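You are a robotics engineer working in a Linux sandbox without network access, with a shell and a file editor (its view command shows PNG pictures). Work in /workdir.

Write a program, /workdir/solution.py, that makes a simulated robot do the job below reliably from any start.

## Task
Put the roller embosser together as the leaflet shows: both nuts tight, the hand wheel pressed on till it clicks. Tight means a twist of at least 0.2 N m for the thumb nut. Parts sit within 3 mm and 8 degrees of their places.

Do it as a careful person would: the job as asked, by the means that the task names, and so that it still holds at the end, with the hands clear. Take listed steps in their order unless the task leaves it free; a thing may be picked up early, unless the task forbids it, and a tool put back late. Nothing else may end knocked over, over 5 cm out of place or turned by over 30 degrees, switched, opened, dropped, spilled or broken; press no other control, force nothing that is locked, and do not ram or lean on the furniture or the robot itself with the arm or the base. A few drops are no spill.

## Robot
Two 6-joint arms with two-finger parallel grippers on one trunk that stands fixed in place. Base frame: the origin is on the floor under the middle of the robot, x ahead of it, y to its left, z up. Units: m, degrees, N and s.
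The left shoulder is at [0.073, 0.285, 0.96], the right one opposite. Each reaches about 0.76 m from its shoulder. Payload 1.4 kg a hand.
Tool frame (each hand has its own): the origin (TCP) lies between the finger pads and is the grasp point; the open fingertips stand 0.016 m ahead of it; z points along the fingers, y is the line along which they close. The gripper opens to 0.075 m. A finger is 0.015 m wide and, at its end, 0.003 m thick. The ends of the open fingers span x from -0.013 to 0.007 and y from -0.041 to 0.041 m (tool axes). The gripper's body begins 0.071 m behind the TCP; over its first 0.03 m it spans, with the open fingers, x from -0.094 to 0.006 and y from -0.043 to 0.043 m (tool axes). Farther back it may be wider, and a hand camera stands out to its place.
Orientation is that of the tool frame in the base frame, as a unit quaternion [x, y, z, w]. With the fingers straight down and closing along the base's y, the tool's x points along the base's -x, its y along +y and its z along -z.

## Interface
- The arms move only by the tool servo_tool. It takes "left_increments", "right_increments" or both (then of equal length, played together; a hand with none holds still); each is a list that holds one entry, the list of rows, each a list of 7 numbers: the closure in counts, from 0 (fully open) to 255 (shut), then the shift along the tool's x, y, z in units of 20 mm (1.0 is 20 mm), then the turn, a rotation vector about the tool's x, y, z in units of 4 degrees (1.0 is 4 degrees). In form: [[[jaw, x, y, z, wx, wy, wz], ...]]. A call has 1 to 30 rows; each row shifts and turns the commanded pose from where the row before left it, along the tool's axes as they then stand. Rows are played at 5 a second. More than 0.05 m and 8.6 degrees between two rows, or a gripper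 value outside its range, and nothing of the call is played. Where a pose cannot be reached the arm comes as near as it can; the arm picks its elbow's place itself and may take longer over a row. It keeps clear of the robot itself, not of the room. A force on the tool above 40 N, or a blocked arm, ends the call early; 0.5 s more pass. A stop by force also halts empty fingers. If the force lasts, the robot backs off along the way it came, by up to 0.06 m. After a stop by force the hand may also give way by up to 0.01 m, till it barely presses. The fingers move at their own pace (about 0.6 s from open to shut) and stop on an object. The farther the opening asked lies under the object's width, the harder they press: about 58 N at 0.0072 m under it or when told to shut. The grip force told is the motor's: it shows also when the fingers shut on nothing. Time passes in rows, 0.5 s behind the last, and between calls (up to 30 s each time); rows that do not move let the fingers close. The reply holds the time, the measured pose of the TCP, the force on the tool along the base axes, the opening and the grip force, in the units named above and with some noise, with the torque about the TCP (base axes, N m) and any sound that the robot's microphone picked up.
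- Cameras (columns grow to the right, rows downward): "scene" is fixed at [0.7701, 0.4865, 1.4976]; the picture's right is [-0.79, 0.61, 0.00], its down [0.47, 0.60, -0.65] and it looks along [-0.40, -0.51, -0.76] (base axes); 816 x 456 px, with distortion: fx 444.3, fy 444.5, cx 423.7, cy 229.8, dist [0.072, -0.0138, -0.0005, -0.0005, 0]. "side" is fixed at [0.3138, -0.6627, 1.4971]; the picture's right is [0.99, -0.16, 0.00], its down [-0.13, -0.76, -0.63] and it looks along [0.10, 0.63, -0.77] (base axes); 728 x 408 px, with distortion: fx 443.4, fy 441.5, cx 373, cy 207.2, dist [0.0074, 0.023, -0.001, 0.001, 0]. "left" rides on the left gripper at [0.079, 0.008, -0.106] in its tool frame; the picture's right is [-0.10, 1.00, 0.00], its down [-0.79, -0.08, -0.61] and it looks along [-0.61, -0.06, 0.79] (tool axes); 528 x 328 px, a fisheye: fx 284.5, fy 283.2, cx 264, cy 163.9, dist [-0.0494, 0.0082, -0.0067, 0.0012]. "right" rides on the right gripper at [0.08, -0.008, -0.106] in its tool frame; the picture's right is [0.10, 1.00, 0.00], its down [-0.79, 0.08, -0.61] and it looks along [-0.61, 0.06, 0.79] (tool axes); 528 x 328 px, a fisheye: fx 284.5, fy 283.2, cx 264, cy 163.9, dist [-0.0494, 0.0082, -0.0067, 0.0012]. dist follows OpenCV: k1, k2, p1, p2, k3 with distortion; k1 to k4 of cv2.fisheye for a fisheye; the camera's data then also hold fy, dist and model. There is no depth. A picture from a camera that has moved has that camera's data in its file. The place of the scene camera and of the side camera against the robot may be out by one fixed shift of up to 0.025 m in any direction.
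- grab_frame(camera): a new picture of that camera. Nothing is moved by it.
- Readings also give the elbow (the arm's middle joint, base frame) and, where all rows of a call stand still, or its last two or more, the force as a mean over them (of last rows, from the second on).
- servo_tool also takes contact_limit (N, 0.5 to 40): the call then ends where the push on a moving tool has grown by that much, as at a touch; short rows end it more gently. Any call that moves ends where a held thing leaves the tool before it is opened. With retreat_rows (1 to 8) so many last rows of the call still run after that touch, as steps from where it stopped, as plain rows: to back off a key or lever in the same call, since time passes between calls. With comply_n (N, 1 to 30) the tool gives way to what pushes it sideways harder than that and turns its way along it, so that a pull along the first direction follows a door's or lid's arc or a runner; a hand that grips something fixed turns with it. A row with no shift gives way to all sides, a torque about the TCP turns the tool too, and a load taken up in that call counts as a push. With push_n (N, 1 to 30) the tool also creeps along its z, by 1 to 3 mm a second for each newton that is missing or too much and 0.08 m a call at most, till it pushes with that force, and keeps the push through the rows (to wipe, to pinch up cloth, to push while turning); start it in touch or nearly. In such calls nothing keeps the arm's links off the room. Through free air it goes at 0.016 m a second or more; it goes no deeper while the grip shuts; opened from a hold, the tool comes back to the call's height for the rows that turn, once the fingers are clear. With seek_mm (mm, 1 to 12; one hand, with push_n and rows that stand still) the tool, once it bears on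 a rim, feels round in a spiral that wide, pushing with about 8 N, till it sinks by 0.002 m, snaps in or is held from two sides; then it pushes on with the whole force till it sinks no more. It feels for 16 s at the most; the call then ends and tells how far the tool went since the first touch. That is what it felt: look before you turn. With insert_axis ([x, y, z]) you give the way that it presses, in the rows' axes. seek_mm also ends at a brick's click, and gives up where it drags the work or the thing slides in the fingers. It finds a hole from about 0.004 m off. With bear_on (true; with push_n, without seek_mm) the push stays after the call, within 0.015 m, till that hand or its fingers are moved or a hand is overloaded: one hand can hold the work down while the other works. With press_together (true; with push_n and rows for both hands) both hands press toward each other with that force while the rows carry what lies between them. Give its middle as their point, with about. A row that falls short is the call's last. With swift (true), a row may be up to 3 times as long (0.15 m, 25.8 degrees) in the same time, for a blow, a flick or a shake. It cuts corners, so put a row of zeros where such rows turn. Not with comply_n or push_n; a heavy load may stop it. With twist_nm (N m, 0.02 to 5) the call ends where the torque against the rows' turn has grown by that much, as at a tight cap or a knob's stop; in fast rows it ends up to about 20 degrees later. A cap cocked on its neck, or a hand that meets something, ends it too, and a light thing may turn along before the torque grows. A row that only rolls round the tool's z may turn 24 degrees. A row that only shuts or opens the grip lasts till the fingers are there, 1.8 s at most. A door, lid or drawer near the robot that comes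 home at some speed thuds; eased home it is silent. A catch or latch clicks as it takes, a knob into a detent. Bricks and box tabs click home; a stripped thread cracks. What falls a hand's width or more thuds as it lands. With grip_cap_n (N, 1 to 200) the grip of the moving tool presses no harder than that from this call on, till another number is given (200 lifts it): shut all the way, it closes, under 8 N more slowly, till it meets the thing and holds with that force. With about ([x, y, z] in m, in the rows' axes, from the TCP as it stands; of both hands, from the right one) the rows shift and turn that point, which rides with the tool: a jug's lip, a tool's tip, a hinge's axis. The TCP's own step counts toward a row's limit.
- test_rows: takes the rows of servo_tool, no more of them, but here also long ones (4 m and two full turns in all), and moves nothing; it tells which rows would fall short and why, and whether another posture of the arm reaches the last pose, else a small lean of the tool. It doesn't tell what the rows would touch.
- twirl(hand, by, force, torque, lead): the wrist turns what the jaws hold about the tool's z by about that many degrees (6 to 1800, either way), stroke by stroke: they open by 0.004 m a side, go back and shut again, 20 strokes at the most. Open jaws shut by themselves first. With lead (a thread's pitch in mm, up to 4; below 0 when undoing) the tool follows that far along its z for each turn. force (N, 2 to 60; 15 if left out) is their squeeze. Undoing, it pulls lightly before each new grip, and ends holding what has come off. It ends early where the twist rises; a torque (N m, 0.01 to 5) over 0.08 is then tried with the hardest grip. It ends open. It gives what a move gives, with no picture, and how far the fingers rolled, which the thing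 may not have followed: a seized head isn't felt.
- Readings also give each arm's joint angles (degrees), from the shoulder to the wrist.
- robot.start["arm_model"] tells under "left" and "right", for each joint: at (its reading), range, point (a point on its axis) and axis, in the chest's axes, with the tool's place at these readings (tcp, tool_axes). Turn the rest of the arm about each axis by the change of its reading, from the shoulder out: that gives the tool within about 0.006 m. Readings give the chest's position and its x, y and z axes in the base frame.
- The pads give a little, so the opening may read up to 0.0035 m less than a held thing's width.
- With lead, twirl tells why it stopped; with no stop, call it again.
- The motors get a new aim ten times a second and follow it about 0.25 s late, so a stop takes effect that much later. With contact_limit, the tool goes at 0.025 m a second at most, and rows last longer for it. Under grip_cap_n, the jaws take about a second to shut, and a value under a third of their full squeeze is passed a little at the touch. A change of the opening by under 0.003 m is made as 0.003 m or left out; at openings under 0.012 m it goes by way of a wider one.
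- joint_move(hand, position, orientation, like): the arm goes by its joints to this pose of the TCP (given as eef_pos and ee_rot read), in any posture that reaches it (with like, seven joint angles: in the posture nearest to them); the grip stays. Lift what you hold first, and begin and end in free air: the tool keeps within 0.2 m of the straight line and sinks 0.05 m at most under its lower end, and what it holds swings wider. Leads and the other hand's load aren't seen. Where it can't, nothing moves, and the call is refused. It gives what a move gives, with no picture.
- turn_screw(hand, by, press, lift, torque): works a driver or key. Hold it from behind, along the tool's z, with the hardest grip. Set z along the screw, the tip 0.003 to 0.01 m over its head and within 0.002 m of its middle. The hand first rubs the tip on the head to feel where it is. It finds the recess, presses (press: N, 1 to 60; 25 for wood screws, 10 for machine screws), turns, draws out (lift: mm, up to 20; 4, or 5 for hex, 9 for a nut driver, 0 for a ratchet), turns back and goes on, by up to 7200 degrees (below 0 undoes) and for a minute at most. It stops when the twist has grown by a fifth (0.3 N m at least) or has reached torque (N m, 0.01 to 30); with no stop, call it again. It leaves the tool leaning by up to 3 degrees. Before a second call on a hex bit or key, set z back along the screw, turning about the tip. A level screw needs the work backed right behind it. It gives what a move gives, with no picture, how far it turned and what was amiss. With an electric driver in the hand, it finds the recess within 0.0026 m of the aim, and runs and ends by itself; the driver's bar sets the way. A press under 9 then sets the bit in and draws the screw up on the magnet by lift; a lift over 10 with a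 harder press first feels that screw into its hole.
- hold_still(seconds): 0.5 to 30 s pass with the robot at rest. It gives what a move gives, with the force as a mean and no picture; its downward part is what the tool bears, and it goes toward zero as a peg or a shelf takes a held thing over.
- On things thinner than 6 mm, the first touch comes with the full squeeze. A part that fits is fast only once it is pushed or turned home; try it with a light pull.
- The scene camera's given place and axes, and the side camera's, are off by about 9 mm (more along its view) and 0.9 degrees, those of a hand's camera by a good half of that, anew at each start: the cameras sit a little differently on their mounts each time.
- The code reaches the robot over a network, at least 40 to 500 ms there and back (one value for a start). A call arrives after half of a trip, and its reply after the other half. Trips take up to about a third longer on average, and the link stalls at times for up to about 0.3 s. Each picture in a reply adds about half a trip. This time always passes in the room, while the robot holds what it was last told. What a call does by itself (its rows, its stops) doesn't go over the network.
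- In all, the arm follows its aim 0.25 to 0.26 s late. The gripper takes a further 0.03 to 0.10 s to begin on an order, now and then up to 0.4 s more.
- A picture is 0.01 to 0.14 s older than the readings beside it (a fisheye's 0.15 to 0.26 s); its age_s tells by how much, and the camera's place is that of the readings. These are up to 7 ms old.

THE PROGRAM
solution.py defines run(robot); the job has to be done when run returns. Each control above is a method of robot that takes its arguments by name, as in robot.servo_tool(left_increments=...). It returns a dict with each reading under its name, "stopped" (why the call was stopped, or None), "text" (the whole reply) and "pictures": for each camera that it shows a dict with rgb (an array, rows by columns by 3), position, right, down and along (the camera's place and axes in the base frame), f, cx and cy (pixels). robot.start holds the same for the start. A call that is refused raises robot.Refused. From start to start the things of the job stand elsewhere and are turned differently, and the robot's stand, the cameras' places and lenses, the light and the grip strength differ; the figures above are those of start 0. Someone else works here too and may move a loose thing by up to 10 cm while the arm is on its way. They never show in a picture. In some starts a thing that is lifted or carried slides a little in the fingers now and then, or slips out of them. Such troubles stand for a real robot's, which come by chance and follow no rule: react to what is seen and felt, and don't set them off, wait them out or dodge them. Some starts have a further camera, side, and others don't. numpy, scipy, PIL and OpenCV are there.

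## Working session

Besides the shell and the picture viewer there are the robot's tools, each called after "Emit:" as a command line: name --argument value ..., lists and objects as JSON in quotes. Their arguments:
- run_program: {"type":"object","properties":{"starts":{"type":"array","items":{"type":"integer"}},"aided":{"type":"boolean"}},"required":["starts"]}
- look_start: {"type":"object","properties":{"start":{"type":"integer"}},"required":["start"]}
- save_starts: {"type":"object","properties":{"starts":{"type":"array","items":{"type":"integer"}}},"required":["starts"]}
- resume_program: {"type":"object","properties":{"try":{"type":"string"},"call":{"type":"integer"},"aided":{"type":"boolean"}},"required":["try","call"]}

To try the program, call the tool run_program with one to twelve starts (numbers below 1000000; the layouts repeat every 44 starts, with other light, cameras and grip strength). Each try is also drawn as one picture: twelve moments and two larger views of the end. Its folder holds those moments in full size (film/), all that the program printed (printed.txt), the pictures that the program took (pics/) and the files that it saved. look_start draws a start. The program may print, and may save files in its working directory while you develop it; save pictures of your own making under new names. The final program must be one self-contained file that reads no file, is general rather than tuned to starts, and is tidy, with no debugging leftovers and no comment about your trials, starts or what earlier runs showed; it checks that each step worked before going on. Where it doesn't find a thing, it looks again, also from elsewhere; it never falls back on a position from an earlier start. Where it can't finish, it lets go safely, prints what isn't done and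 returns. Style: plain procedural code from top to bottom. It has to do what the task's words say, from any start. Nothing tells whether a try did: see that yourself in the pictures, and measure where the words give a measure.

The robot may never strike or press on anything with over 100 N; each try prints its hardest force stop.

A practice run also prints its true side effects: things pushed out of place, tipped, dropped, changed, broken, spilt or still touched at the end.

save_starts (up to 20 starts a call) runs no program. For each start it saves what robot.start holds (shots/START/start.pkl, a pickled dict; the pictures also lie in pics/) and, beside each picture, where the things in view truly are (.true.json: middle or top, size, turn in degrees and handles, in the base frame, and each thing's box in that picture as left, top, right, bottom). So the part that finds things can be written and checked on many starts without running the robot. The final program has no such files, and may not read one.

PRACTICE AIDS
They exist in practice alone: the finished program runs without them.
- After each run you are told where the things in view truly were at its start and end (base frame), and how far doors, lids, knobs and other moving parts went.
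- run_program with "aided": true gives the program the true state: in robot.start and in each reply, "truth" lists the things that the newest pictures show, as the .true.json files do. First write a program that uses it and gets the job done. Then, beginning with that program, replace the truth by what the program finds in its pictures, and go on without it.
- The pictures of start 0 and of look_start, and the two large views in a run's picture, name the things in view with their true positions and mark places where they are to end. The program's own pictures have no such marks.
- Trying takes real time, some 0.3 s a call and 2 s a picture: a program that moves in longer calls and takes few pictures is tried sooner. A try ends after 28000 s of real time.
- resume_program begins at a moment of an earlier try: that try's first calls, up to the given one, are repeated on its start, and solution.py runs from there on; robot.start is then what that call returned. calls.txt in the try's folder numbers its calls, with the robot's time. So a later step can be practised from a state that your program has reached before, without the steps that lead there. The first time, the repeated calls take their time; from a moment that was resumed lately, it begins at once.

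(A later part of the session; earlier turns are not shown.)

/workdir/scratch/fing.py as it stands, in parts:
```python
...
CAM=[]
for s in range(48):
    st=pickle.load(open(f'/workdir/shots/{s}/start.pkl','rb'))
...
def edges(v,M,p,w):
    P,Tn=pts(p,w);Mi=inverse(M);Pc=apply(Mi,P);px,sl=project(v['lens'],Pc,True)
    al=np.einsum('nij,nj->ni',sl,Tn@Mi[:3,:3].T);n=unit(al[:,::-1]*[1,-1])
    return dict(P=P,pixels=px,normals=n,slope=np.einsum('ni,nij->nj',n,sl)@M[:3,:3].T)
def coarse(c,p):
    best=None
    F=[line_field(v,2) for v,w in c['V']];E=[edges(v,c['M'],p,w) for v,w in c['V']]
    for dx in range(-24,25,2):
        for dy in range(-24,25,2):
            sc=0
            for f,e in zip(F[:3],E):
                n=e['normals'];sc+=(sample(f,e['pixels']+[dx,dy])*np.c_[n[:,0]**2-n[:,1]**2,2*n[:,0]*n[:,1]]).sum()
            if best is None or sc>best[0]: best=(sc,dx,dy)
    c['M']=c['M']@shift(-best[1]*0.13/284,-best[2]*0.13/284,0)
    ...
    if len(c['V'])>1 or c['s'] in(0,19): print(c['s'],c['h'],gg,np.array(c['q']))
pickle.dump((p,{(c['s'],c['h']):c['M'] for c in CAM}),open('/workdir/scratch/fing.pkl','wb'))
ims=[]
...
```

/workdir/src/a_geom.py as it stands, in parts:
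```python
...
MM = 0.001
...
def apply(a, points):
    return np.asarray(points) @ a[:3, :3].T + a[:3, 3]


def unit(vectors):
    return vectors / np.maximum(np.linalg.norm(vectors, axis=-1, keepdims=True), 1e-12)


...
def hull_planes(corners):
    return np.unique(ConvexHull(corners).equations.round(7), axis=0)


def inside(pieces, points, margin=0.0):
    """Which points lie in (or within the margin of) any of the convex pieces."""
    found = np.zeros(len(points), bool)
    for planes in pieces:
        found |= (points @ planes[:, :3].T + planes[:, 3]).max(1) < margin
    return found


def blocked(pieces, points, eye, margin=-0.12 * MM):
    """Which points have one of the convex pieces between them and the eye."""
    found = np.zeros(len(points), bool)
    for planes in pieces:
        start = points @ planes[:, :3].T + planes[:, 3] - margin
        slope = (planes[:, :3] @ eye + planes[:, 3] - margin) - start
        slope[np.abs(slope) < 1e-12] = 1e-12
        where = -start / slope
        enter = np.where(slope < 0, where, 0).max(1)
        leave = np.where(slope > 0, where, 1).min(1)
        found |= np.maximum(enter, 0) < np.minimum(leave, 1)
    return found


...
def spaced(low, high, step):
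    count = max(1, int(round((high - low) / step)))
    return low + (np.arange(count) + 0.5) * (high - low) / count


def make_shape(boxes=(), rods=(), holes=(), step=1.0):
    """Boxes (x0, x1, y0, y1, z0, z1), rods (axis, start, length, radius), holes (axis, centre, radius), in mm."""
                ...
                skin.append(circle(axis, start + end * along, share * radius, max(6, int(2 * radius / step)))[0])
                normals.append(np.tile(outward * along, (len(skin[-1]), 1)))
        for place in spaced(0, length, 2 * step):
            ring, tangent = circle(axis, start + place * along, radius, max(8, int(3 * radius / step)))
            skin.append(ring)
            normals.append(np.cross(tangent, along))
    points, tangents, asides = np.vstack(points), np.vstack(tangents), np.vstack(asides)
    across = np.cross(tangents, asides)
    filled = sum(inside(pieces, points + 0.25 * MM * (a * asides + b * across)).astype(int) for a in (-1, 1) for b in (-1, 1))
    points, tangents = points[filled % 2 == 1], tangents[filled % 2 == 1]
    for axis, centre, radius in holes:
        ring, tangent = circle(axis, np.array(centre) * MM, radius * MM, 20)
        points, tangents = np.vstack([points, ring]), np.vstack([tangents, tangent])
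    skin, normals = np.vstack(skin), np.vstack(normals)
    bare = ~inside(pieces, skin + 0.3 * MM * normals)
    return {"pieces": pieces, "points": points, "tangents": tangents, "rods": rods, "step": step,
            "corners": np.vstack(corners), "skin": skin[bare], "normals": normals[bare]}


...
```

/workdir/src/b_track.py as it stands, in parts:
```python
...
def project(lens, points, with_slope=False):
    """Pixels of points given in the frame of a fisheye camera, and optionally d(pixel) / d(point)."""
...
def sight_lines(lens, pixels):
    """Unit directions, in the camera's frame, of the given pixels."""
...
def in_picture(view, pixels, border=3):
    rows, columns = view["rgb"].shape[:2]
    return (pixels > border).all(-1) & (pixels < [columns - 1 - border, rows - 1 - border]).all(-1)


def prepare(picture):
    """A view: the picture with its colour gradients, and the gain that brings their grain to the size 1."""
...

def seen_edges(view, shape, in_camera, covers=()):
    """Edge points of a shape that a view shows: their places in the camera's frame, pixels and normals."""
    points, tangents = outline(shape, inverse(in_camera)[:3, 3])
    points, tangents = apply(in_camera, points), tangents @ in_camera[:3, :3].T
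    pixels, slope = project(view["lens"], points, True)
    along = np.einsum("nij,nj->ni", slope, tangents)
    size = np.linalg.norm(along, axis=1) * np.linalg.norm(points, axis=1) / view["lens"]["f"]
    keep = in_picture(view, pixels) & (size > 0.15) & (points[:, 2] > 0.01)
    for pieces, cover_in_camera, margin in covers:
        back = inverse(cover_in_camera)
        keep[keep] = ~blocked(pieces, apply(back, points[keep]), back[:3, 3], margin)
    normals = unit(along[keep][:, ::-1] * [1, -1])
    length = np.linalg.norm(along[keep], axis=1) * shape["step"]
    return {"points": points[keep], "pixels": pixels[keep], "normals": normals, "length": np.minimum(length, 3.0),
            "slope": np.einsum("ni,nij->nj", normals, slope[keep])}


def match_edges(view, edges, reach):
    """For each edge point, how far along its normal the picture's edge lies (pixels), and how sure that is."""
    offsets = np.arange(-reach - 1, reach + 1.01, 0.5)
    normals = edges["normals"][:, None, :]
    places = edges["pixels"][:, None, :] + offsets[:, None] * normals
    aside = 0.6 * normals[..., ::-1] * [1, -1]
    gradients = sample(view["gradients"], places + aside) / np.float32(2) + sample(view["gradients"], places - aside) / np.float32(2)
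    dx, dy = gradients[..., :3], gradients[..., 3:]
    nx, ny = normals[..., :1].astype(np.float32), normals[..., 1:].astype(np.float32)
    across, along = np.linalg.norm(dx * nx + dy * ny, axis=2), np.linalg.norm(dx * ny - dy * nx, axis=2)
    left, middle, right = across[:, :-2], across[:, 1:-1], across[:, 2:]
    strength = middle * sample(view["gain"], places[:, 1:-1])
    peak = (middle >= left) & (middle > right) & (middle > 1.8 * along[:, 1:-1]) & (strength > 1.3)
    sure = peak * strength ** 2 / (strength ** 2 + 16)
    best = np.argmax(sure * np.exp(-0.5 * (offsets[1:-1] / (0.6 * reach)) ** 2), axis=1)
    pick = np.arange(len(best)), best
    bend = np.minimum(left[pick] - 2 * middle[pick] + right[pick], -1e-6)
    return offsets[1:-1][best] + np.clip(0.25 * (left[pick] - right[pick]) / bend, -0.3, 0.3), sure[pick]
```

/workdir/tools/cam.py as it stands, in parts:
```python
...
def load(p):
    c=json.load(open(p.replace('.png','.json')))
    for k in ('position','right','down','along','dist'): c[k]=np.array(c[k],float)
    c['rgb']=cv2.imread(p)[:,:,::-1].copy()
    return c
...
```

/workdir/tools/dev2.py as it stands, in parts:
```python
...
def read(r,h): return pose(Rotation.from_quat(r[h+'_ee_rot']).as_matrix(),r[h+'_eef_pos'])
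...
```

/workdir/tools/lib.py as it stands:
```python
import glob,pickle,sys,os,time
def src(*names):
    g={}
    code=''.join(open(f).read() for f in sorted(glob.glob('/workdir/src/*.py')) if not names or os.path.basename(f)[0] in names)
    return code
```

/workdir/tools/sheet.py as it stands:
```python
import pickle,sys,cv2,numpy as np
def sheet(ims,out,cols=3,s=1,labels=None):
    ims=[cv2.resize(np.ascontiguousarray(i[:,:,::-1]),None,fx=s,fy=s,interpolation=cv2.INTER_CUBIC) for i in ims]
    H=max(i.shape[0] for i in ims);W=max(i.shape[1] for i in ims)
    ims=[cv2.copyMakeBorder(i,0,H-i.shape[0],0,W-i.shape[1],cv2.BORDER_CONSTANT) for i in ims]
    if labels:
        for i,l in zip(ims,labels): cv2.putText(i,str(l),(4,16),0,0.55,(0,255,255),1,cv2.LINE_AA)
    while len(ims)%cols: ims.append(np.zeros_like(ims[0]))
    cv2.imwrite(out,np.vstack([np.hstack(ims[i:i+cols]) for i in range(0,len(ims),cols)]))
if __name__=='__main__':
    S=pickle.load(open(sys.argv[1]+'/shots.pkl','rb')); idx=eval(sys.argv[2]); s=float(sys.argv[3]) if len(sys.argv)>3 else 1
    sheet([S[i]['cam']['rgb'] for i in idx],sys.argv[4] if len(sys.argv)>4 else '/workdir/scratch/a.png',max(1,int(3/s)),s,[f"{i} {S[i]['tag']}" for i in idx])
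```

View /workdir/scratch/a.png

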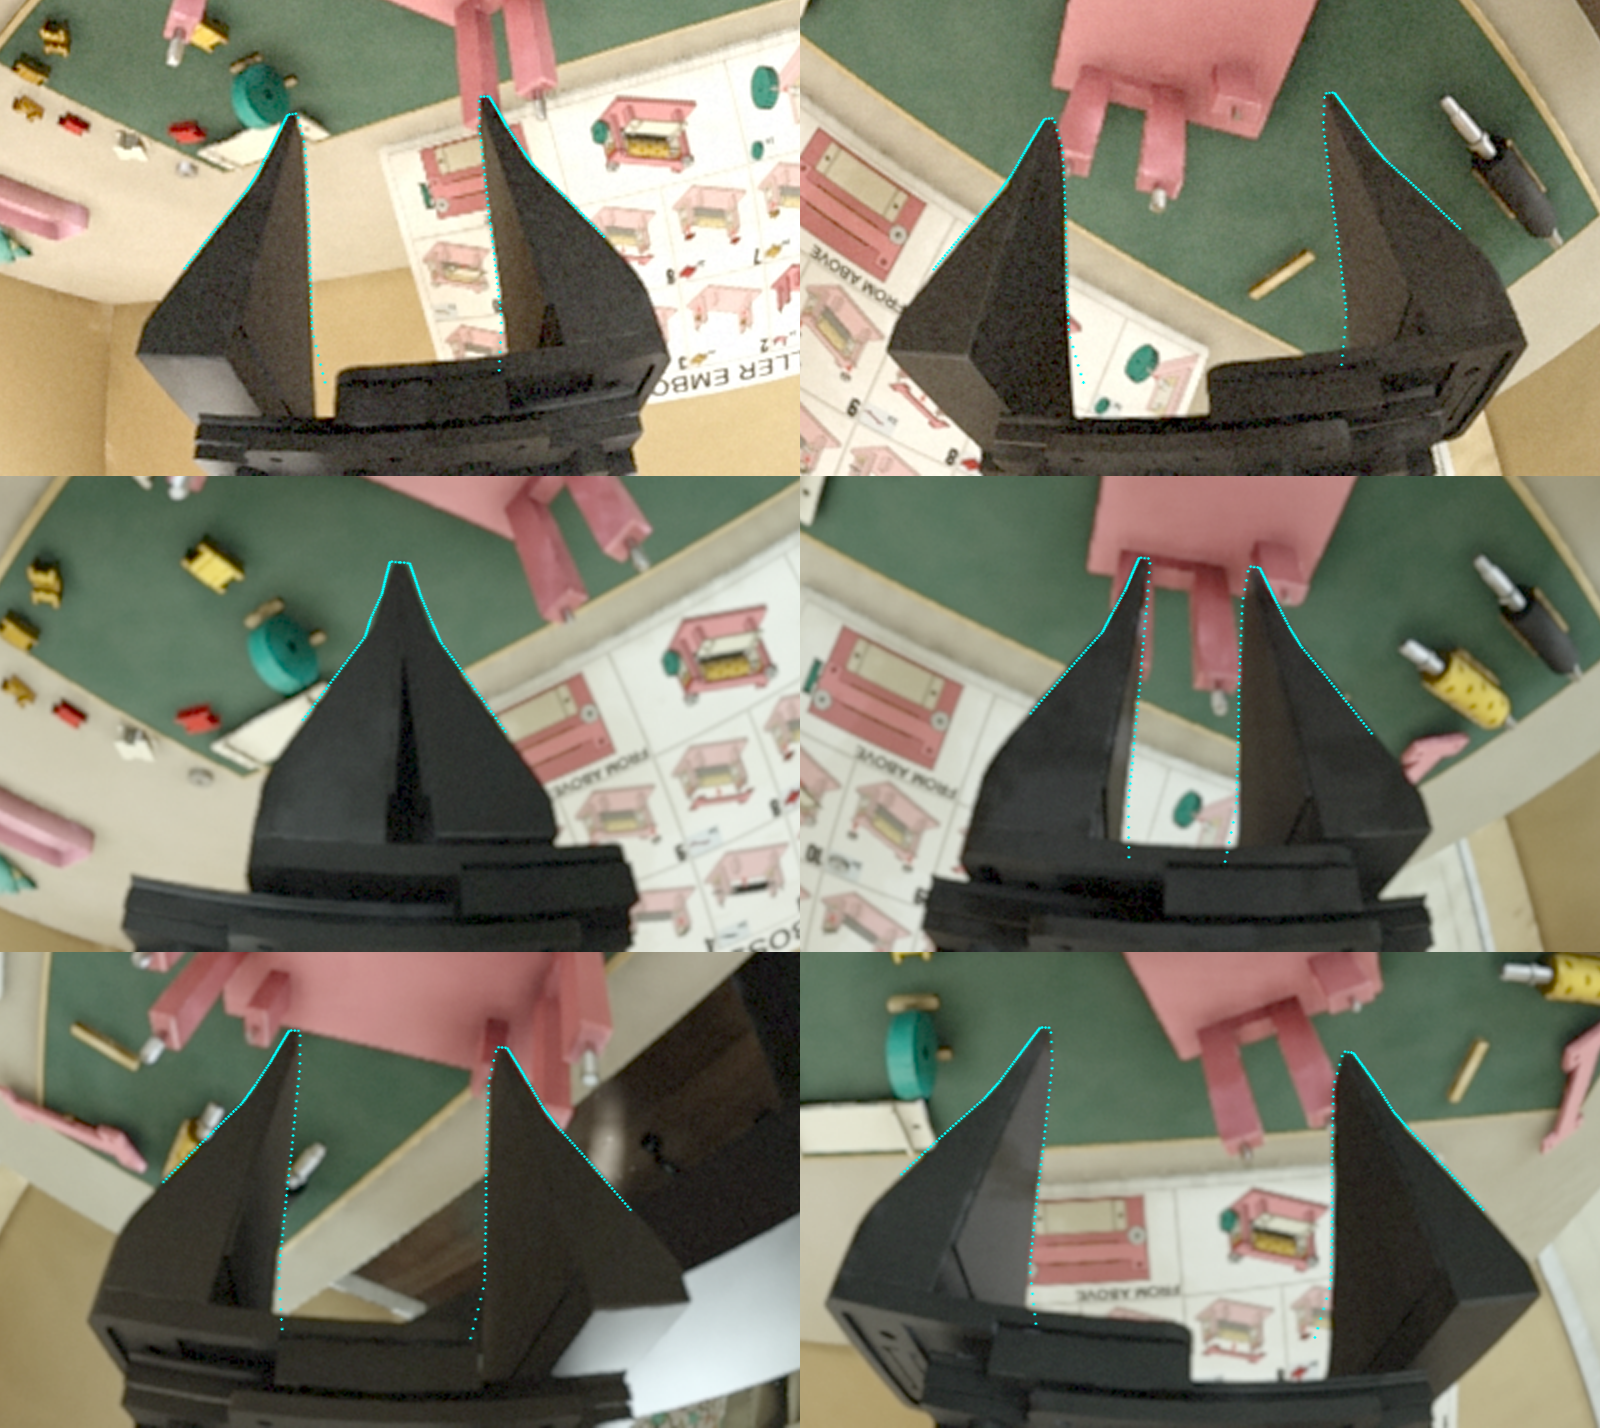

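```bash
cd /workdir; cat > scratch/fing2.py <<'EOF'
src_=open('/workdir/scratch/fing.py').read()
exec(src_[:src_.index('def coarse')].replace('range(48)','(10,14,16,20,26,28)'))
p,MS=pickle.load(open('/workdir/scratch/fing.pkl','rb'))
for c in CAM:
    M=MS[c['s'],c['h']];out=[]
    for v,w in c['V']:
        e=edges(v,M,p,w);n=len(e['P'])//2;r=[]
        for sl,sg in((slice(0,70),1),(slice(n,n+70),-1)):
            d,s=match_edges(v,{k:x[sl] for k,x in e.items()},5)
            dy=d/e['slope'][sl,1];ok=s>0.5
            r.append(sg*np.median(dy[ok])*1000 if ok.sum()>10 else np.nan)
        out.append(f'{w*1000:.1f}:{r[0]:+.1f}{r[1]:+.1f}')
    print(c['s'],c['h'],' '.join(out))
EOF
python scratch/fing2.py
```

```text
10 left 75.0:-0.2-0.3 0.0:-0.2-0.2 0.0:-0.4-0.2 25.0:+0.3+0.4 50.0:+0.0+0.1 75.0:-0.2-0.4 37.0:+0.2+0.3 16.0:+0.5+0.6
10 right 75.0:-0.1-0.1 0.0:-0.5-0.2 0.0:-0.4-0.3 25.0:+0.5+0.5 50.0:+0.2+0.2 75.0:-0.1-0.1 37.0:+0.3+0.3 16.0:+0.6+0.6
14 left 75.0:-0.1-0.4 0.0:-0.2-0.2 0.0:-0.1-0.1 25.1:+0.4+0.4 49.9:+0.3+0.1 75.0:-0.3-0.3 37.0:+0.2+0.3 16.1:+0.5+0.6
14 right 75.0:-0.1-0.1 0.0:-0.4-0.2 0.0:-0.4-0.1 25.1:+0.2+0.5 49.9:+0.1+0.2 75.0:-0.1-0.1 37.0:+0.1+0.3 16.1:+0.5+0.7
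16 left 74.9:-0.1-0.1 0.0:-0.2-0.3 0.0:-0.3-0.3 25.0:+0.3+0.3 49.9:+0.2+0.2 74.9:-0.1-0.1 37.0:+0.2+0.2 16.1:+0.5+0.7
16 right 74.9:-0.1-0.2 0.0:-0.5-0.2 0.0:-0.4-0.2 25.0:+0.4+0.6 49.9:+0.3+0.2 74.9:-0.1-0.2 37.0:+0.3+0.4 16.1:+0.3+0.7
20 left 74.9:-0.2-0.0 0.0:-0.2-0.1 0.0:-0.4-0.2 25.1:+0.4+0.5 50.2:-0.1+0.1 74.9:-0.0-0.1 36.9:+0.4+0.3 16.0:+0.7+0.6
20 right 74.9:-0.1-0.1 0.0:-0.5-0.1 0.0:-0.5-0.0 25.1:+0.5+0.5 50.2:+0.2+0.0 74.9:-0.1-0.1 36.9:+0.5+0.4 16.0:+0.5+0.7
26 left 74.9:-0.1-0.3 0.0:-0.2-0.3 0.0:-0.2-0.3 24.8:+0.7+0.4 50.0:+0.0+0.0 74.9:-0.1+0.2 37.1:+0.2+0.1 15.8:+0.8+0.6
26 right 74.9:-0.1-0.1 0.0:-0.2-0.2 0.0:-0.1-0.1 24.8:+0.4+0.7 50.0:+0.1+0.1 74.9:-0.1-0.1 37.1:+0.2+0.3 15.8:+0.6+0.7
28 left 75.0:-0.2-0.1 0.0:-0.2-0.3 0.0:-0.2-0.3 25.1:+0.4+0.5 49.9:+0.1+0.2 75.0:-0.1-0.2 37.0:+0.3+0.2 16.1:+0.5+0.5
28 right 75.0:-0.3-0.3 0.0:-0.1-0.3 0.0:-0.3-0.4 25.1:+0.5+0.4 49.9:+0.1+0.2 75.0:-0.2-0.2 37.0:+0.3+0.3 16.1:+0.5+0.5
```

```bash
cd /workdir; sed -i "s/\[5:\]\]/[7:]]/" scratch/fing.py && python scratch/fing.py | tail -19; cat > scratch/col.py <<'EOF'
import sys; sys.path[:0]=['/workdir/tools']
from dev2 import *
import json,collections
import matplotlib; matplotlib.use('Agg'); import matplotlib.pyplot as plt
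EOF
python scratch/col.py
```

```text
[6.39 5.93 6.07 5.65 6.33 6.08 6.11 6.01] [ 2.57  4.35  5.67  7.27  9.46 13.13 16.39 19.82] [ -4.68 -13.2  -19.97 -26.46 -32.98 -38.81 -59.07] [-0.2  -0.    0.08  0.47  0.78  1.    0.1 ]
[-0.14  0.55  0.37 -0.07  0.01  0.01] [4.21 3.1  4.91 0.24 0.15 0.15] [12.57  9.68 11.31  0.73  0.56  0.42]
[0.33 0.44 0.6  0.61 0.64 0.69 0.7  0.71 0.71 0.71 0.73 0.74]
0 left [-3.33 -3.87 -3.27 -0.   -0.08  0.14] [0.64]
0 right [ 3.24 -1.32 -8.65 -0.03 -0.17  0.  ] [0.85]
10 left [ 3.12  7.97 -5.6   0.45 -0.3  -0.  ] [0.74 0.7  0.86 0.72 0.88 0.93]
10 right [-1.28 -0.5  -1.39 -0.11  0.28 -0.08] [0.9  0.77 0.91 0.76 0.72 0.79]
14 left [11.01  0.08 -4.87 -0.58 -0.33  0.42] [0.76 0.59 0.84 0.72 0.69 0.69]
14 right [-0.46 -2.57  1.88 -0.33  0.15  0.14] [0.85 0.8  0.57 0.84 0.4  0.87]
16 left [-7.44 -5.98  1.18 -0.12 -0.05 -0.1 ] [0.86 0.68 0.91 0.85 0.69 0.86]
16 right [  1.09  -2.7  -11.31   0.19  -0.18   0.39] [0.88 0.76 0.69 0.77 0.76 0.6 ]
19 left [ 2.35 -1.15 -4.01 -0.2   0.08  0.15] [0.85]
19 right [ 4.63 -0.05 -9.48  0.13  0.13 -0.12] [0.88]
20 left [-4.88 -6.34 -1.46  0.12  0.15  0.07] [0.79 0.82 0.72 0.88 0.84 0.87]
20 right [-2.86 -5.71 -4.22 -0.43  0.1   0.29] [0.92 0.68 0.78 0.71 0.74 0.75]
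26 left [-1.72  4.28  1.25 -0.13 -0.07  0.06] [0.74 0.74 0.64 0.53 0.83 0.88]
26 right [ 0.21  2.31  0.72 -0.66  0.56  0.15] [0.92 0.86 0.72 0.89 0.87 0.8 ]
28 left [ 0.6  -3.02 -6.14 -0.08  0.07  0.15] [0.71 0.78 0.86 0.86 0.75 0.86]
28 right [ 8.31  6.36 -4.83 -0.45 -0.03 -0.35] [0.76 0.79 0.83 0.75 0.82 0.9 ]Traceback (most recent call last):
  File "/workdir/scratch/col.py", line 4, in <module>
    import matplotlib; matplotlib.use('Agg'); import matplotlib.pyplot as plt
    ^^^^^^^^^^^^^^^^^
ModuleNotFoundError: No module named 'matplotlib'
```

```bash
cd /workdir; python - <<'EOF'
s=open('src/a_geom.py').read()
a=s.index('def inside(pieces');b=s.index('def blocked(')
s=s[:a]+'''def distance_to(pieces, points):
    """How far (at least) each point is from the nearest of the convex pieces; below 0 inside one."""
    return np.min([(points @ planes[:, :3].T + planes[:, 3]).max(-1) for planes in pieces], axis=0)


'''+s[b:]
s=s.replace("filled = sum(inside(pieces, points + 0.25 * MM * (a * asides + b * across)).astype(int) for a in (-1, 1) for b in (-1, 1))","filled = np.sum([distance_to(pieces, points + 0.25 * MM * (a * asides + b * across)) < 0 for a in (-1, 1) for b in (-1, 1)], 0)")
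s=s.replace("bare = ~inside(pieces, skin + 0.3 * MM * normals)","bare = distance_to(pieces, skin + 0.3 * MM * normals) > 0")
s=s.replace('''"corners": np.vstack(corners), "skin"''','''"corners": np.vstack(corners), "radius": np.linalg.norm(np.vstack(corners), axis=1).max(), "skin"''')
open('src/a_geom.py','w').write(s)
s=open('src/b_track.py').read()
a=s.index('def seen_edges');b=s.index('def match_edges')
s=s[:a]+'''def drawn_edges(view, in_camera, points, tangents, step):
    """Edge points as a view shows them: places in the camera's frame, pixels, normals and lengths in pixels."""
    points, tangents = apply(in_camera, points), tangents @ in_camera[:3, :3].T
    pixels, slope = project(view["lens"], points, True)
    along = np.einsum("nij,nj->ni", slope, tangents)
    length = np.linalg.norm(along, axis=1)
    keep = in_picture(view, pixels) & (length * np.linalg.norm(points, axis=1) > 0.15 * view["lens"]["f"]) & (points[:, 2] > 0.01)
    normals = unit(along[keep][:, ::-1] * [1, -1])
    return {"points": points[keep], "pixels": pixels[keep], "normals": normals, "length": np.minimum(length[keep] * step, 4.0),
            "slope": np.einsum("ni,nij->nj", normals, slope[keep])}


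'''+s[b:]
open('src/b_track.py','w').write(s)
EOF
cat > src/d_parts.py <<'EOF'


# ---------------------------------------------------------------- the parts of the kit and the gripper (mm)

AXIS_Y, SLOT_X, STUD_Y, SILL, POST_TOP, STUD_TOP, PIN_TOP = 17.5, 80.0, 21.0, 23.0, 93.0, 111.0, 102.0
FEED_X, FEED_Y, FEED_TOP, FEED_PIN_TOP = 58.0, -34.5, 46.0, 54.0
MAT_HALF, MAT_RIM, MAT_THICKNESS = np.array([150.0, 380.0]), 6.0, 9.0


def frame_shape():
    """The origin is under the middle of the base; x runs toward the hand wheel, y away from the feed plate."""
    boxes, rods = [(-94, 94, -62.5, 62.5, 0, 11)], []
    for s in (-1, 1):
        boxes.append((s * 74, s * 86, AXIS_Y - 11.5, AXIS_Y + 11.5, 11, SILL))
        boxes.append((s * 52.25, s * 63.75, FEED_Y - 11, FEED_Y + 11, 11, FEED_TOP))
        rods.append((2, (s * FEED_X, FEED_Y, FEED_TOP), FEED_PIN_TOP - FEED_TOP, 2))
        for t in (-1, 1):
            boxes.append((s * 74, s * 86, AXIS_Y + t * 11.5, AXIS_Y + t * 30, 11, POST_TOP))
            top, radius = (STUD_TOP, 2.8) if s == t else (PIN_TOP, 2.4)
            rods.append((2, (s * SLOT_X, AXIS_Y + t * STUD_Y, POST_TOP), top - POST_TOP, radius))
    return make_shape(boxes, rods, step=2)


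def slider_shape(height, upper_groove, lower_groove):
    boxes = [(-9.5, 9.5, -5.5, 5.5, lower_groove - height / 2, height / 2 - upper_groove)]
    for t in (-1, 1):
        boxes.append((-9.5, 9.5, t * 5.5, t * 11, -height / 2, height / 2))
        boxes += [(s * 6.5, s * 9.5, t * 11, t * 16, -height / 2, height / 2) for s in (-1, 1)]
    return make_shape(boxes)


def roller_shape(with_stub):
    rods = [(0, (-92, 0, 0), 189 if with_stub else 184, 4.9), (0, (-49.5, 0, 0), 99, 15),
            (0, (-70, 0, 0), 4.5, 7), (0, (65.5, 0, 0), 4.5, 7)]
    return make_shape([], rods + [(0, (97, 0, 0), 14, 3.8)] * with_stub, step=1.5)


SHAPES = {
    "frame": frame_shape(),
    "half": slider_shape(14, 5, 0),
    "double": slider_shape(30, 5, 5),
    "pad": slider_shape(12, 0, 0),
    "rubber": roller_shape(True),
    "flower": roller_shape(False),
    "bridge": make_shape([(-68, 68, -12, 12, -3, 3), (68, 92, -30, 30, -3, 3), (-68, -92, -30, 30, -3, 3)], [],
                         [(2, (s * SLOT_X, t * STUD_Y, z), 3.2) for s in (-1, 1) for t in (-1, 1) for z in (-3, 3)], 1.5),
    "feed": make_shape([(-66, 66, -22, 22, -5.5, -1.5), (47, 50, -22, 22, -1.5, 5.5), (-47, -50, -22, 22, -1.5, 5.5)], [],
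                       [(2, (s * FEED_X, 0, z), 2.7) for s in (-1, 1) for z in (-5.5, -1.5)], 1.5),
    "nut": make_shape([], [(2, (0, 0, -5), 10, 13)], [(2, (0, 0, z), 2.8) for z in (-5, 5)]),
    "wheel": make_shape([], [(0, (-7, 0, 0), 14, 24)], [(0, (x, 0, 0), 4) for x in (-7, 7)]),
    "mat": make_shape([np.r_[np.outer(MAT_HALF - MAT_RIM, (-1, 1)).ravel(), -0.6, 0]], step=5),
}

# Cross sections of a finger: z, the x of its back edge, its thickness. Its front lies at x = 6.
FINGER = np.array([(16, -4.7, 2.6), (8, -13.2, 4.2), (-12, -29.8, 8.0), (-26, -45, 14.0), (-42, -94, 20.7), (-57, -94, 23)])
FINGER_CORNERS = [np.array([(x, y, z) for z, back, thickness in pair for x in (6, back) for y in (0, thickness)]) * MM
                  for pair in (FINGER[[0, 1, 2]], FINGER[[2, 3]], FINGER[[3, 4, 5]])]
FINGER_PIECES = [hull_planes(corners) for corners in FINGER_CORNERS]
GRIPPER_BODY = make_shape([(-96, 8, -48, 48, -100, -56), (-74, -14, -30, 30, -200, -100),
                           (-14, 70, -12, 12, -114, -100), (66, 98, -22, 22, -124, -92)], step=20)


def gripper_shape(opening):
    """Convex pieces and corners of the gripper in the tool's frame."""
    moved = [planes - np.outer(planes[:, 1], (0, 0, 0, opening / 2)) for planes in FINGER_PIECES]
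    corners = np.vstack(FINGER_CORNERS) + opening / 2 * Y
    return {"pieces": moved + [planes * (1, -1, 1, 1) for planes in moved] + GRIPPER_BODY["pieces"],
            "corners": np.vstack([corners, corners * (1, -1, 1), GRIPPER_BODY["corners"]])}


def finger_edges(opening):
    """Points and tangents on the outline that the fingers show to their own camera."""
    outer = np.array([(6, 0, 16), (6, 2.6, 16), (6, 8.0, -12), (6, 19.8, -40)])
    inner = np.array([(-4.7, 0, 16), (-13.2, 0, 8), (-26.5, 0.4, -8), (-36, 0.9, -20)])
    points, tangents = [], []
    for line in (outer, inner) if opening > 0.03 else (outer,):
        for a, b in zip(line[:-1], line[1:]):
            places = spaced(0, np.linalg.norm(b - a), 0.8)
            points.append((a + places[:, None] * unit(b - a)) * MM + opening / 2 * Y)
            tangents.append(np.tile(unit(b - a), (len(places), 1)))
    points, tangents = np.vstack(points), np.vstack(tangents)
    return np.vstack([points, points * (1, -1, 1)]), np.vstack([tangents, tangents * (1, -1, 1)])
EOF
cat > scratch/col.py <<'EOF'
import sys; sys.path[:0]=['/workdir/tools']
from dev2 import *
import json,collections
from sheet import sheet
ims=[];rows=[]
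for s in range(48):
  st=pickle.load(open(f'/workdir/shots/{s}/start.pkl','rb'))
  for h in('left','right'):
    v=prepare(st['pictures'][h]);im=cv2.GaussianBlur(v['rgb'],(0,0),1).astype(float)
    u=np.stack(np.meshgrid(np.arange(0,528,4),np.arange(0,328,4)),-1).reshape(-1,2)
    d=sight_lines(v['lens'],u)@v['given'][:3,:3].T;P=v['given'][:3,3]+d*((0.745-v['given'][2,3])/np.minimum(d[:,2],-1e-3))[:,None]
    c=im[u[:,1],u[:,0]];on=(P[:,0]>0.15)&(P[:,0]<0.75)&(abs(P[:,1])<0.7)
    ok=on&(c.min(1)>0.45*c.max(1))&(c.min(1)>0.5*np.percentile(c[on].min(1),95))&(c[:,1]>0.7*c[:,0])
    W=np.median(c[ok],0);n=c/W
    g=on&(n[:,1]>1.25*n[:,0])&(n[:,1]>0.1)
    rows.append(np.r_[W,np.median(n[g],0),ok.sum(),g.sum()])
    n=im/W
    if h=='right' and s%3==0:
        out=np.clip(n*170,0,255).astype(np.uint8);m=(n[...,1]>1.3*n[...,0])&(n[...,1]>0.12)&(n[...,1]<0.6)
        out[m]=(0,0,255);ims.append(out)
rows=np.array(rows);print(np.nanpercentile(rows,[0,5,25,50,75,95,100],axis=0))
sheet(ims,'/workdir/scratch/a.png',4,0.8)
EOF
python scratch/col.py
```

```text
[[ 130.    119.     94.      0.15    0.23    0.17 1366.    341.  ]
 [ 152.5   131.75  100.      0.18    0.28    0.23 1729.    446.25]
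 [ 167.62  148.    120.75    0.21    0.33    0.28 2187.75 1372.5 ]
 [ 192.    168.5   137.      0.24    0.36    0.31 2467.   1884.  ]
 [ 209.25  187.    151.25    0.27    0.4     0.35 3023.   2198.5 ]
 [ 236.5   205.25  177.      0.31    0.45    0.41 3394.   2725.25]
 [ 254.    236.    204.      0.39    0.55    0.51 3890.   3174.  ]]
```

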